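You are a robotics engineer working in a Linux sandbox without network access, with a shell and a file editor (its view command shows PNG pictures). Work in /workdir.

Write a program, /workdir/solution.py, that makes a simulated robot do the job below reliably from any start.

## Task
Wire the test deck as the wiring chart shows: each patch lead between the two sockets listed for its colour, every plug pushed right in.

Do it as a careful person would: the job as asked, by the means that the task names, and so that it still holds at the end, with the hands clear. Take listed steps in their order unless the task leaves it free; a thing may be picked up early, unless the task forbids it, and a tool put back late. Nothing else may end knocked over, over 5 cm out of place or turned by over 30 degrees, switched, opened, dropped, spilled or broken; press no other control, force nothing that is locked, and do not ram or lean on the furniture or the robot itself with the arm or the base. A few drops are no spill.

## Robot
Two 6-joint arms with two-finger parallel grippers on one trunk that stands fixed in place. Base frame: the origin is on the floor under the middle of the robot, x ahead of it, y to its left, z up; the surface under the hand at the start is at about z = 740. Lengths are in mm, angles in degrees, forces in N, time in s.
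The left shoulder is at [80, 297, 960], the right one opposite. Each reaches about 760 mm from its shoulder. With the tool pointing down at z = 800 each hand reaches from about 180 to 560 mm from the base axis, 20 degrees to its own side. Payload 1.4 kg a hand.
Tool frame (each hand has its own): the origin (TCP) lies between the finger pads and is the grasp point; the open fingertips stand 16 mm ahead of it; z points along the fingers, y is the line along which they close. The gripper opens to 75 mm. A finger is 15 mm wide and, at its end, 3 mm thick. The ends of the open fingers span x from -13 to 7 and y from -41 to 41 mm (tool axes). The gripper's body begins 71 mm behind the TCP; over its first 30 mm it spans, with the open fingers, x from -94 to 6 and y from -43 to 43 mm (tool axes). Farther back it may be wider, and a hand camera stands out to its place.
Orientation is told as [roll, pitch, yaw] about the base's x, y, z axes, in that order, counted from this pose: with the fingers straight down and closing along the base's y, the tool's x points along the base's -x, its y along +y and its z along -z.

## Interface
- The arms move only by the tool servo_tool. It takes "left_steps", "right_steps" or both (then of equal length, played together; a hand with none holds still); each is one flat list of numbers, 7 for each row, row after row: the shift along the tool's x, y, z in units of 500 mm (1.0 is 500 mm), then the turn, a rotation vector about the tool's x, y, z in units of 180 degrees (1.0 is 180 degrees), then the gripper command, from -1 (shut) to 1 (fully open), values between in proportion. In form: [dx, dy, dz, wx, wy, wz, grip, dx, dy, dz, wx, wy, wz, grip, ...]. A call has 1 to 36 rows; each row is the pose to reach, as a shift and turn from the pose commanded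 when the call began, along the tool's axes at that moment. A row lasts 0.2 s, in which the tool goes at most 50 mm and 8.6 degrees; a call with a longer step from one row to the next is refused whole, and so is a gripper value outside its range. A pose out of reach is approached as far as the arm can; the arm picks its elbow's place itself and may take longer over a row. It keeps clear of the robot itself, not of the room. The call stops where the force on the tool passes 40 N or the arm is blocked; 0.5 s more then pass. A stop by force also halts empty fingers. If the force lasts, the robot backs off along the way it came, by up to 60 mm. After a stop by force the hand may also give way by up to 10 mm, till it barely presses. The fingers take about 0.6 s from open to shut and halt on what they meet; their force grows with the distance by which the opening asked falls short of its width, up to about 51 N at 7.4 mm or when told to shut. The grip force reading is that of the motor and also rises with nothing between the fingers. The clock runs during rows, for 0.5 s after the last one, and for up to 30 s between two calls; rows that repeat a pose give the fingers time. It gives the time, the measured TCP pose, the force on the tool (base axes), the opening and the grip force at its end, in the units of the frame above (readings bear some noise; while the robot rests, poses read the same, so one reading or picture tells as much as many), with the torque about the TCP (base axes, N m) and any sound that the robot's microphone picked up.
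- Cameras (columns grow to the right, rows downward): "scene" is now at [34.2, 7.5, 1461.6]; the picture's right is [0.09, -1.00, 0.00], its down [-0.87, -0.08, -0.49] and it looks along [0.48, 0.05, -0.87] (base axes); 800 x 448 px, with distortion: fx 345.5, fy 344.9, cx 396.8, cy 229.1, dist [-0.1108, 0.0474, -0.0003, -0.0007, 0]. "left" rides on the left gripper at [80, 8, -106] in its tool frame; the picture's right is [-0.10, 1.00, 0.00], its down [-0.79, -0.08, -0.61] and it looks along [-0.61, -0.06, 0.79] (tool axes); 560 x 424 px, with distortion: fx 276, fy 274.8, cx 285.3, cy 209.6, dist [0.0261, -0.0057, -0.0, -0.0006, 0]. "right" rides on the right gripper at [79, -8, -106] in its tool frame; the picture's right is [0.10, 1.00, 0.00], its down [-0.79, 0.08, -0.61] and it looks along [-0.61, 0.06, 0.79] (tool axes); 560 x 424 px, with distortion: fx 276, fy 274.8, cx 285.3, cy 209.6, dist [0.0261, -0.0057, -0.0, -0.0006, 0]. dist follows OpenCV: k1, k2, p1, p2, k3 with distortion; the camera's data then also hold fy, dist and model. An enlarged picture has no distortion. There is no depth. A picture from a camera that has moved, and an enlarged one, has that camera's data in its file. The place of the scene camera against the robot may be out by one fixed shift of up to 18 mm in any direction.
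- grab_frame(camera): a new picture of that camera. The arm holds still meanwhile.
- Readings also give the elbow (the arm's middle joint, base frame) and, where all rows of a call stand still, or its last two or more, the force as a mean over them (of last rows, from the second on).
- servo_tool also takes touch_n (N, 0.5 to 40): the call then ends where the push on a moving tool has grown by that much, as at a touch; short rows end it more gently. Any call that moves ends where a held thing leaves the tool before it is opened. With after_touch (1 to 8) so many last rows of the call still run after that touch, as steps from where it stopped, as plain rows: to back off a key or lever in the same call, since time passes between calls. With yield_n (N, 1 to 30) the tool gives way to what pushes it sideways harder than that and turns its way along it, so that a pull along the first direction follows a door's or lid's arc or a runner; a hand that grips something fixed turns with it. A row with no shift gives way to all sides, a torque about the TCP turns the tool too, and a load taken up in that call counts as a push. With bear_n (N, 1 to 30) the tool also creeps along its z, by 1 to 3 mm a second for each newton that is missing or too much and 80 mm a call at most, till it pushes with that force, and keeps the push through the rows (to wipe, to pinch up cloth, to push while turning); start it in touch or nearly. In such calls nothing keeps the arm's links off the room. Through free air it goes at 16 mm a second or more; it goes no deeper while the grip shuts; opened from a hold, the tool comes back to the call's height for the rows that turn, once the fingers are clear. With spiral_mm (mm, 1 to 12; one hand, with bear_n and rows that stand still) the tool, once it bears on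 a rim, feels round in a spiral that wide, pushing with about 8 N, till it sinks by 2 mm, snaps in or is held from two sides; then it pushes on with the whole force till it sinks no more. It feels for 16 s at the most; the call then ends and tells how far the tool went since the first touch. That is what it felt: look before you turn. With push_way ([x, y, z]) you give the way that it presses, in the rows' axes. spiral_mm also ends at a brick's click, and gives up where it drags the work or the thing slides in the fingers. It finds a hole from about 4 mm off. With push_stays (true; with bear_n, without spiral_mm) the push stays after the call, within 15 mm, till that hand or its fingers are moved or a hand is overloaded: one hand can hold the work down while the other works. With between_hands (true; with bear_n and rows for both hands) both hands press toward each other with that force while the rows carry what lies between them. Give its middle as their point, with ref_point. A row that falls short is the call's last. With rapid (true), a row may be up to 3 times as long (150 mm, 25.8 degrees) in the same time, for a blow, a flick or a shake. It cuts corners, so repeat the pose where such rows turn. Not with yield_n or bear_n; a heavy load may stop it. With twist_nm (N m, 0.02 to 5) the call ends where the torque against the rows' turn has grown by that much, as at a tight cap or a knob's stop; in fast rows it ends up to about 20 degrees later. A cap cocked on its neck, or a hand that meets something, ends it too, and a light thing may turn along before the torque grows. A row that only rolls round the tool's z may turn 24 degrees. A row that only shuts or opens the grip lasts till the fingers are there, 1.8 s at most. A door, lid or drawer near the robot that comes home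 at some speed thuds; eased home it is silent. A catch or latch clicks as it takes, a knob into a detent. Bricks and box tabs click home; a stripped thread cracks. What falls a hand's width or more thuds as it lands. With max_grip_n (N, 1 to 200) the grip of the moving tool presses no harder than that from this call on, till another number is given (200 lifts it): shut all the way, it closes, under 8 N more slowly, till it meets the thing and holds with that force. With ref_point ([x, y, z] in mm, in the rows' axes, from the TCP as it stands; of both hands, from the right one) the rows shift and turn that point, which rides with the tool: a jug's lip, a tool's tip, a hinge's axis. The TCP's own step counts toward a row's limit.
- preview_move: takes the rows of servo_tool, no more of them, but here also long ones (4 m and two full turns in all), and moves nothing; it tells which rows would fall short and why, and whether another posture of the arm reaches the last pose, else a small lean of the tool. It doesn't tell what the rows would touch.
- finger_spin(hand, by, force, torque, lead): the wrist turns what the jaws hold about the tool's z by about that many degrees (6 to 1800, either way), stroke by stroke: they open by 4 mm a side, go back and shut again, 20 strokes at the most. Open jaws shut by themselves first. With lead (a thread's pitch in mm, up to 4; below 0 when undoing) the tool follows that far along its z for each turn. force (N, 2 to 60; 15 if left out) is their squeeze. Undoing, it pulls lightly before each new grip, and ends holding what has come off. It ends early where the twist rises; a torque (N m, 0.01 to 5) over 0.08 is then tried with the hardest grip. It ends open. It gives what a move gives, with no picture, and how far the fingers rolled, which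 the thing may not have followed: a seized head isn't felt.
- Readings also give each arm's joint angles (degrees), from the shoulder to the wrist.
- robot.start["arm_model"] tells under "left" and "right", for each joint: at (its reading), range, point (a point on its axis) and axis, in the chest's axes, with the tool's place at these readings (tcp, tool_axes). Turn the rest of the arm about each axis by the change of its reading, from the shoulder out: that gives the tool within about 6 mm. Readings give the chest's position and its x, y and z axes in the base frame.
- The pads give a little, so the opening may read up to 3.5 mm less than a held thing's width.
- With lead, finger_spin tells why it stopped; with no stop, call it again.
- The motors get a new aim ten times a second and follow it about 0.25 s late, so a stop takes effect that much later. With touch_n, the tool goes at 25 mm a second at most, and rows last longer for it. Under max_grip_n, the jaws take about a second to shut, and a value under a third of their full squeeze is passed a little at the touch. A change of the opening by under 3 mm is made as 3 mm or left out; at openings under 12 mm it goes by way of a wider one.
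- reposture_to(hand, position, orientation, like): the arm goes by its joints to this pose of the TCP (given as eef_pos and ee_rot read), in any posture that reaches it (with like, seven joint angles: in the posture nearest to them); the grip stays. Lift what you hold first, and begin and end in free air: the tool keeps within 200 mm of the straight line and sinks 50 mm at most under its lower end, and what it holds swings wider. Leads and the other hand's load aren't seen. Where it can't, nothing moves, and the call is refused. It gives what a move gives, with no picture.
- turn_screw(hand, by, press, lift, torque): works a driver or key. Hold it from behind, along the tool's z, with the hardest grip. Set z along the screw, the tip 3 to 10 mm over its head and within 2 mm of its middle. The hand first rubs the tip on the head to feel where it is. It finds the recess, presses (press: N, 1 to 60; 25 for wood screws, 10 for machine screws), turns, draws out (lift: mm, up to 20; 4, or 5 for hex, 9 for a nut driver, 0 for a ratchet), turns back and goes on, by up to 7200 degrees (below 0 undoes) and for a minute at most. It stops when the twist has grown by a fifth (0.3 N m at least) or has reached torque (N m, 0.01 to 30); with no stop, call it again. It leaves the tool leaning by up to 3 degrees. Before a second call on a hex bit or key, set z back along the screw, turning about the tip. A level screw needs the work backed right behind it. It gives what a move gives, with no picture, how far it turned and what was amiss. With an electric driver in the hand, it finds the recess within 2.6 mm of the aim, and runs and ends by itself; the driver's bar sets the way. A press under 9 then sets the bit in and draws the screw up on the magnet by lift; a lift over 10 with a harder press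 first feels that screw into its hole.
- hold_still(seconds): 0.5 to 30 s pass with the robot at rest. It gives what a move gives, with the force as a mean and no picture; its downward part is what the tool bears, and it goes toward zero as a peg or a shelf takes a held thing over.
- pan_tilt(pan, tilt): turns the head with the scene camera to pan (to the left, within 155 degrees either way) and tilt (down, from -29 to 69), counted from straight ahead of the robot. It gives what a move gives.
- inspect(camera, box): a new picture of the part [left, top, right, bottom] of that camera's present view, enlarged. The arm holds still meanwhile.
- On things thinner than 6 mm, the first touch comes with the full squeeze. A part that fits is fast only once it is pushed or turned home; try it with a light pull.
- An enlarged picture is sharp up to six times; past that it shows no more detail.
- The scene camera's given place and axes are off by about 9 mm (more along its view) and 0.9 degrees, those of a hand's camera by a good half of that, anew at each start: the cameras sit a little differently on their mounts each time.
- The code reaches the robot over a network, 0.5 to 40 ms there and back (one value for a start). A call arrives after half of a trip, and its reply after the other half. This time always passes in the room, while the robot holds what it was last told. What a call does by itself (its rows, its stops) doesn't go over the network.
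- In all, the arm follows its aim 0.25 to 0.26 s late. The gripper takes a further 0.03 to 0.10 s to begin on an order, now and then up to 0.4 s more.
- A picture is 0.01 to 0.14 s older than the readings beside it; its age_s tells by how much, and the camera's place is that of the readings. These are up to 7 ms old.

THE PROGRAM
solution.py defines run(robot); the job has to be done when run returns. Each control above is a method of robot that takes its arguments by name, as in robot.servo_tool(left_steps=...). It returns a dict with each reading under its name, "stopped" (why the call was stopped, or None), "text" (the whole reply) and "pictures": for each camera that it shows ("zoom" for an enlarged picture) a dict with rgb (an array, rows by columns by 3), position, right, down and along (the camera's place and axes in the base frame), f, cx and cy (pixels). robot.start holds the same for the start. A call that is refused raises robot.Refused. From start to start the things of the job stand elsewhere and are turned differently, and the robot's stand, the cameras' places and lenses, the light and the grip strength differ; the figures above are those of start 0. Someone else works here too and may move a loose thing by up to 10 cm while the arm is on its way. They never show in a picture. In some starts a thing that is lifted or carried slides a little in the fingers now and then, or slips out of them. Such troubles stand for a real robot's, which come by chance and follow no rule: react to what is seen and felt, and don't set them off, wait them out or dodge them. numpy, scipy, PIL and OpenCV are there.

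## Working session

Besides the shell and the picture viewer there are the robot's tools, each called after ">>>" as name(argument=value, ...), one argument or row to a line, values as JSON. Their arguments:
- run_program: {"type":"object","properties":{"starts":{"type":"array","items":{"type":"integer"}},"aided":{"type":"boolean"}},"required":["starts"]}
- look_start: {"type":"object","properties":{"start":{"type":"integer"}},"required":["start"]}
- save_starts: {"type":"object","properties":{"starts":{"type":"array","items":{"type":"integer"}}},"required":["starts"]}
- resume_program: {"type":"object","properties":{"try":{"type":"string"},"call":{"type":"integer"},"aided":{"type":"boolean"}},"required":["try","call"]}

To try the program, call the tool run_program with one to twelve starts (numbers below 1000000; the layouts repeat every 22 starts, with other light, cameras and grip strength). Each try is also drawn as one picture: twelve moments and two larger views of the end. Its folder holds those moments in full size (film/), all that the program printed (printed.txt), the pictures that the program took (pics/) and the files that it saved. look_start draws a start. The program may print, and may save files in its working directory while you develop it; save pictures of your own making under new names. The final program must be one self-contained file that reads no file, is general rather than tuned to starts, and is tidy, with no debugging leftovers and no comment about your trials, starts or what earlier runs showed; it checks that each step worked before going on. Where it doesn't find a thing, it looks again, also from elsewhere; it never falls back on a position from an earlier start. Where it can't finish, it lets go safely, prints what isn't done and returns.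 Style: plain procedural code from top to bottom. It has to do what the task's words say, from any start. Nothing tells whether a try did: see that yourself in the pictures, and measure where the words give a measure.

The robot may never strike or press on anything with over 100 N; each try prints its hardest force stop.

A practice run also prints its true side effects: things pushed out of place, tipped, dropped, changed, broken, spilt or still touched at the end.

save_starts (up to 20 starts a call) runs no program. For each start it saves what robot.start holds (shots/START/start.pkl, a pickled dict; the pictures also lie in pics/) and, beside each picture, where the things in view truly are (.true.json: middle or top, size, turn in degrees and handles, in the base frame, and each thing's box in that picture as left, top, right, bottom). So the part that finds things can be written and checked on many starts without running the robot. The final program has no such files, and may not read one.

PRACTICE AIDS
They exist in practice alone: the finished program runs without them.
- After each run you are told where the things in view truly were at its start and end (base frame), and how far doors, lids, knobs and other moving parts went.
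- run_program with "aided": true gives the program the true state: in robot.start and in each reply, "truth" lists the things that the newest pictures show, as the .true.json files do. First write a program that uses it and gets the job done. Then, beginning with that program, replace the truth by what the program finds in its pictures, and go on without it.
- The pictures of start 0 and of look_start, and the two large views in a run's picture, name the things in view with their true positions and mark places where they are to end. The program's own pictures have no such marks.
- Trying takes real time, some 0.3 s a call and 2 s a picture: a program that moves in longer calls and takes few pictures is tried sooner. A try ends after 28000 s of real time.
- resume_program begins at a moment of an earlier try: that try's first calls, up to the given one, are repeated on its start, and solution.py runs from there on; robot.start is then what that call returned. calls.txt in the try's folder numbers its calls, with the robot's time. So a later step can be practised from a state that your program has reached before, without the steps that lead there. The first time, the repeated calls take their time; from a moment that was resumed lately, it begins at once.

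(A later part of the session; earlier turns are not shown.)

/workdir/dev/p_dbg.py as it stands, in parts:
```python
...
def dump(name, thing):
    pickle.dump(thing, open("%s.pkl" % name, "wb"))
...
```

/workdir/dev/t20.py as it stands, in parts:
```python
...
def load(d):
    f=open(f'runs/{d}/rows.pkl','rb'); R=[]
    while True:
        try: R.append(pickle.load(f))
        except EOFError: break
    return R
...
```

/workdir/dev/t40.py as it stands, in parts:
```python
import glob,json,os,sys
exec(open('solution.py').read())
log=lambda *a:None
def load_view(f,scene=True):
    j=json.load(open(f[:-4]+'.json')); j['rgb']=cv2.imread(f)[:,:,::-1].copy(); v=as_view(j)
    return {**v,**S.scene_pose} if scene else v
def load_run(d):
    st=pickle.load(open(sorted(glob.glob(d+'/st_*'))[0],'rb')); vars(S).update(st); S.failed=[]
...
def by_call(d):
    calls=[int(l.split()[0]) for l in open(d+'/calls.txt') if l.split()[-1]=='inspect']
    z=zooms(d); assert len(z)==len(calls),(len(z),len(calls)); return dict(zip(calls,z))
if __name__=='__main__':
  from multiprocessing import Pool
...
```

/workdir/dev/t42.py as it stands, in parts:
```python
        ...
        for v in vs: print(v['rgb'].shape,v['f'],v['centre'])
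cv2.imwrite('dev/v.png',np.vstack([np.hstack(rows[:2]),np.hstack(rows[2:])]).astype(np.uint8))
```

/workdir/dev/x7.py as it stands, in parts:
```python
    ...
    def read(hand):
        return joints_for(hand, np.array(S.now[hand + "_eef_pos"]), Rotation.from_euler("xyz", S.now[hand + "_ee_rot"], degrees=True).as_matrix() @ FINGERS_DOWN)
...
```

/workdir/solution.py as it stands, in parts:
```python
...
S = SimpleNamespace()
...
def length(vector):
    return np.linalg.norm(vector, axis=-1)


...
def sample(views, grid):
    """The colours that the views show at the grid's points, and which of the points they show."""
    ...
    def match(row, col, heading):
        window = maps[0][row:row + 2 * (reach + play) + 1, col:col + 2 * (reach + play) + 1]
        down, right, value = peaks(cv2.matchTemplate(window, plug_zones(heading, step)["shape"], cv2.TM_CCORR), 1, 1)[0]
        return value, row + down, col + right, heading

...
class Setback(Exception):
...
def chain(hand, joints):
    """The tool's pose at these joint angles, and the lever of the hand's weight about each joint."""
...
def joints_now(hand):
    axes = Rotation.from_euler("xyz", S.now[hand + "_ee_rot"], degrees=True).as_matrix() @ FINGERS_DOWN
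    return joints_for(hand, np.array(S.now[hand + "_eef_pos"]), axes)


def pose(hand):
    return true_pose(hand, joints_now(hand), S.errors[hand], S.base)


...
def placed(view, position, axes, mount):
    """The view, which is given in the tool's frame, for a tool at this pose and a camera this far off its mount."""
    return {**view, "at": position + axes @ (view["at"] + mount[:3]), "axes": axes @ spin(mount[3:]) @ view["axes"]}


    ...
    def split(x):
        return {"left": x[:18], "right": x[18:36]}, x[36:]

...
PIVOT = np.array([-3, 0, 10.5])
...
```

View /workdir/dev/seats0.png

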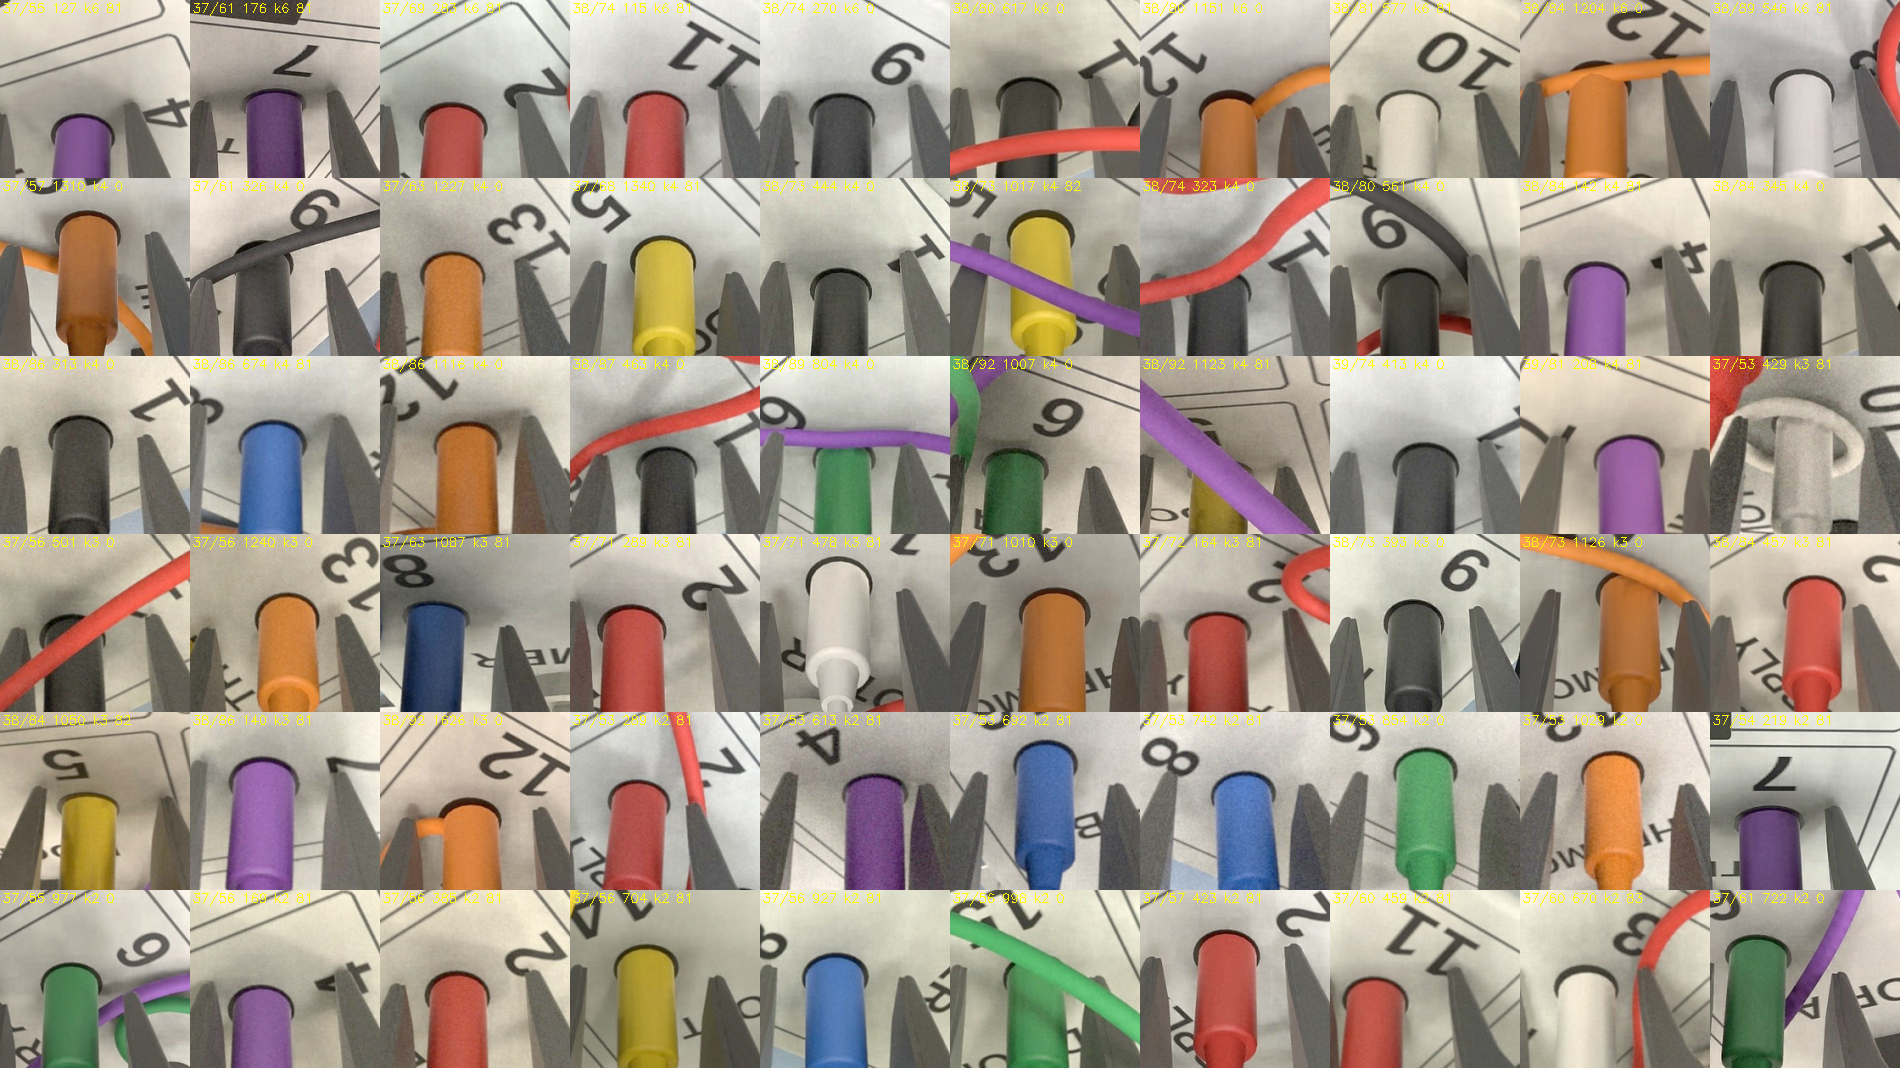

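View /workdir/dev/seats1.png

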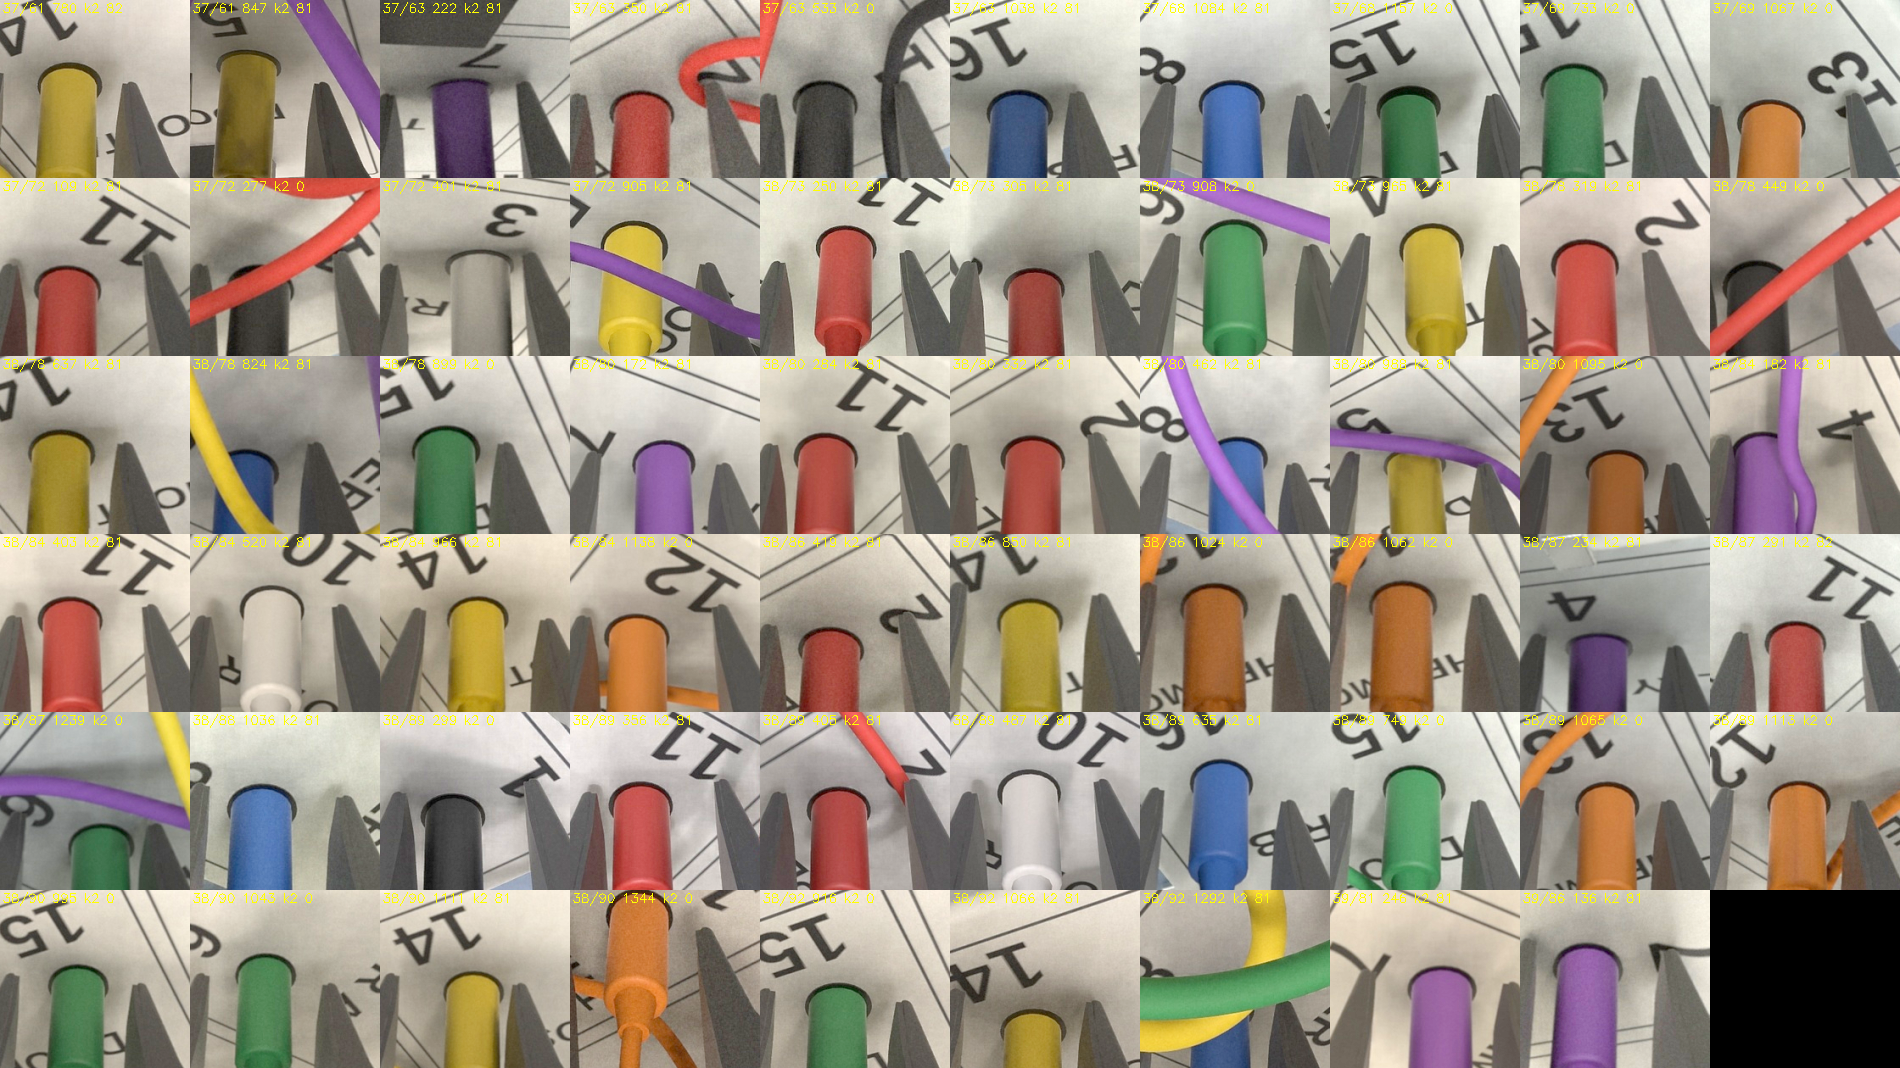

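```bash
cd /workdir && cat > dev/t52.py <<'E'
# dataset: tool-frame views of plugs in sockets
exec(open('dev/t40.py').read().split("if __name__")[0])
import re,pickle
out=[]
for d in sorted(glob.glob('runs/03[789]*')):
    load_run(d); b=by_call(d); f=open(d+'/rows.pkl','rb'); R={}
    while True:
        try: n,rows,opt,r=pickle.load(f)
        except EOFError: break
        R[n]=(list(rows),r)
    k=-1; cnt=0
    for l in open(d+'/log.txt'):
        if l.startswith('   aim'): k=-1; cnt=0
        if l.startswith('   push'):
            if 'snap' in l and k<0: k=cnt
            cnt+=1
        m=re.match(r'   (seat|stuck|stage) #(\d+) (\S+) (\S+)',l)
        if not m: continue
        n=int(m[2]); hands,S.now=R[max(x for x in R if x<n)]; hand=hands[0]
        view=load_view(b[n],False); position,axes,_=chain(hand,joints_now(hand))
        view={**view,'at':axes.T@(view['at']-position),'axes':axes.T@view['axes']}
        view=placed(view,np.zeros(3),np.eye(3),S.errors[hand][12:]); view['rgb']=b[n]
        col=glob.glob(d+'/%s_%04d_*.jpg'%(m[1],n))[0].split('_')[-1][:-4]
        out.append(dict(name='%s/%s:%d'%(d[6:8],d[-2:],n),tag=m[1],z=float(m[3]),k=k,view=view,up=pose(hand)[1][2].copy(),colour=col))
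pickle.dump(out,open('dev/flush.pkl','wb')); print(len(out))
E
python3 dev/t52.py && cat > dev/t53.py <<'E'
exec(open('solution.py').read())
import pickle
D=pickle.load(open('dev/flush.pkl','rb'))
def rect(view,up):
    base=PIVOT-18.5*up; toward=view['at']-base; toward-=up*(toward@up); slope=length(toward)/((view['at']-base)@up); toward/=length(toward)
    u,v=np.mgrid[20:-14:-0.125,-14:14:0.125]
    return sample([view],base+u[...,None]*toward+v[...,None]*np.cross(up,toward))[0],slope
if __name__=='__main__':
    ims=[]
    for e in D[::15][:40]:
        v={**e['view'],'rgb':cv2.imread(e['view']['rgb'])[:,:,::-1].copy()}
        im,s=rect(v,e['up']); im=(255*(im/im.max())**0.6).astype(np.uint8)[:,:,::-1].copy()
        cv2.circle(im,(112,160),56,(0,255,0),1); cv2.putText(im,'%s %d %.2f'%(e['name'],e['z']%100,s),(2,12),0,.45,(0,0,255),1); ims.append(im)
    cv2.imwrite('dev/v.png',np.vstack([np.hstack(ims[8*i:8*i+8]) for i in range(4)]))
E
python3 dev/t53.py
```

```text
658
```

View /workdir/dev/v.png

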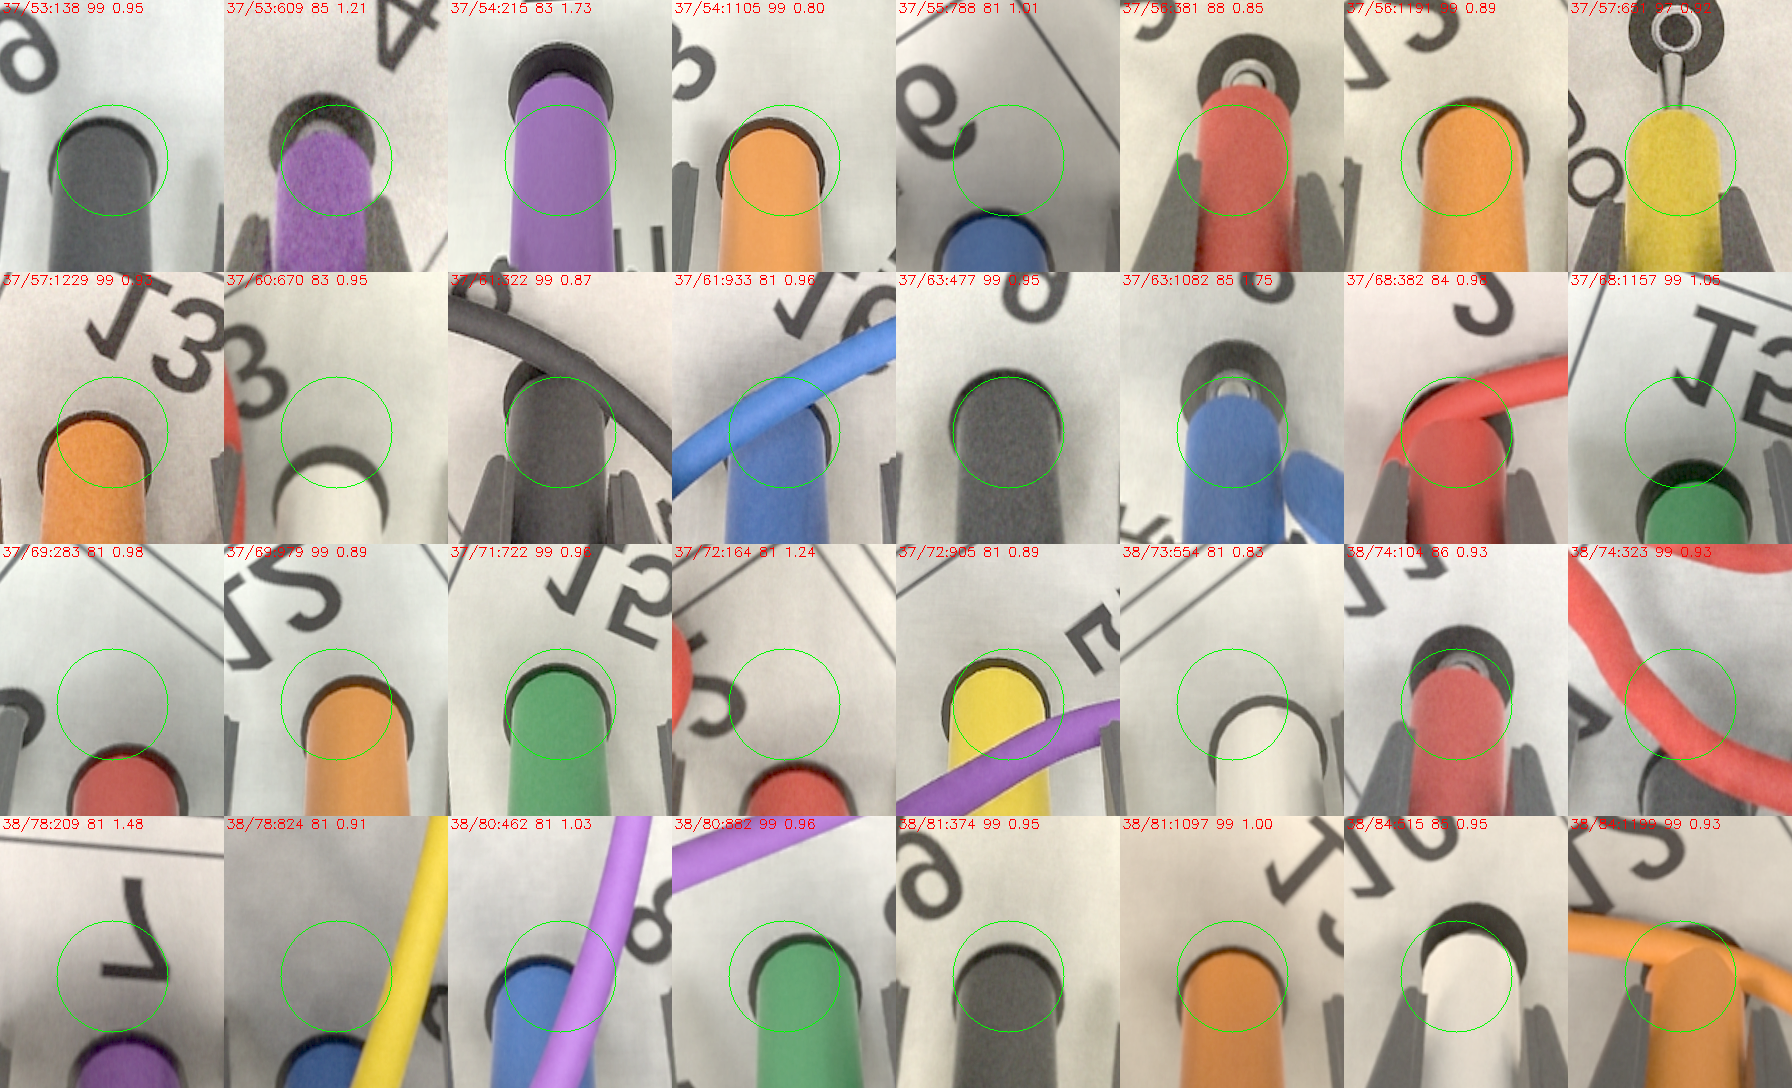

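```bash
cd /workdir; ls dev | head -150; wc -l solution.py; cmp solution.py dev/sol_040.py && echo same; cat dev/t53.py
```

```text
aim.py
black.pkl
c_73.jpg
c_81.jpg
c_87.jpg
c_90.jpg
ed.py
end0.png
end1.png
final.py
final.sh
flush.pkl
geo.py
ins.py
keep.pkl
kin.py
left_full.png
left_raw.png
left_tips.png
lg.sh
lib0.py
m0.png
m1.png
m2.png
m22.png
m24.png
m3.png
mk.sh
mon.sh
mont.py
montage.py
names.py
o.png
p_arm.py
p_arm_022.bak
p_arm_027.bak
p_arm_031.bak
p_arm_032.bak
p_base.py
p_base_031.bak
p_base_032.bak
p_base_037.bak
p_chart.py
p_chart_032.bak
p_chart_037.bak
p_dbg.py
p_dbg_032.bak
p_deck.py
p_deck_031.bak
p_deck_032.bak
p_held.py
p_held_031.bak
p_held_032.bak
p_held_037.bak
p_loss.py
p_plugs.py
p_plugs_031.bak
p_plugs_032.bak
p_plugs_037.bak
p_plugs_038.bak
p_pnp.py
p_run.py
p_run_031.bak
p_run_032.bak
p_run_037.bak
p_run_038.bak
p_setup.py
p_setup_032.bak
p_work.py
p_work_020.bak
p_work_021.bak
p_work_022.bak
p_work_027.bak
p_work_031.bak
p_work_032.bak
p_work_037.bak
p_work_038.bak
pc.py
pnp.pkl
pu.py
pu2.py
pv.py
rear.py
right_tips.png
ring.py
scene.png
seats0.png
seats1.png
sm.py
sol_038.py
sol_040.py
solution_032.py
st8.pkl
st8.py
st9.py
t1.py
t10.py
t11.py
t12.py
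t13.py
t14.py
t15.py
t16.py
t17.py
t18.py
t2.py
t20.py
t21.py
t22.py
t23.py
t24.py
t25.py
t26.py
t27.py
t3.py
t32.py
t33.py
t4.py
t40.py
t41.py
t42.py
t43.py
t44.py
t45.py
t46.py
t47.py
t48.py
t5.py
t50.py
t51.py
t52.py
t53.py
t6.py
t7.py
t8.py
t9.py
unp.py
v.png
v1.png
v2.png
x1.py
x10.py
x11.py
x12.py
x2.py
x3.py
x4.py
x5.py
x6.py
x7.py
1432 solution.py
same
exec(open('solution.py').read())
import pickle
D=pickle.load(open('dev/flush.pkl','rb'))
def rect(view,up):
    base=PIVOT-18.5*up; toward=view['at']-base; toward-=up*(toward@up); slope=length(toward)/((view['at']-base)@up); toward/=length(toward)
    u,v=np.mgrid[20:-14:-0.125,-14:14:0.125]
    return sample([view],base+u[...,None]*toward+v[...,None]*np.cross(up,toward))[0],slope
if __name__=='__main__':
    ims=[]
    for e in D[::15][:40]:
        v={**e['view'],'rgb':cv2.imread(e['view']['rgb'])[:,:,::-1].copy()}
        im,s=rect(v,e['up']); im=(255*(im/im.max())**0.6).astype(np.uint8)[:,:,::-1].copy()
        cv2.circle(im,(112,160),56,(0,255,0),1); cv2.putText(im,'%s %d %.2f'%(e['name'],e['z']%100,s),(2,12),0,.45,(0,0,255),1); ims.append(im)
    cv2.imwrite('dev/v.png',np.vstack([np.hstack(ims[8*i:8*i+8]) for i in range(4)]))
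```

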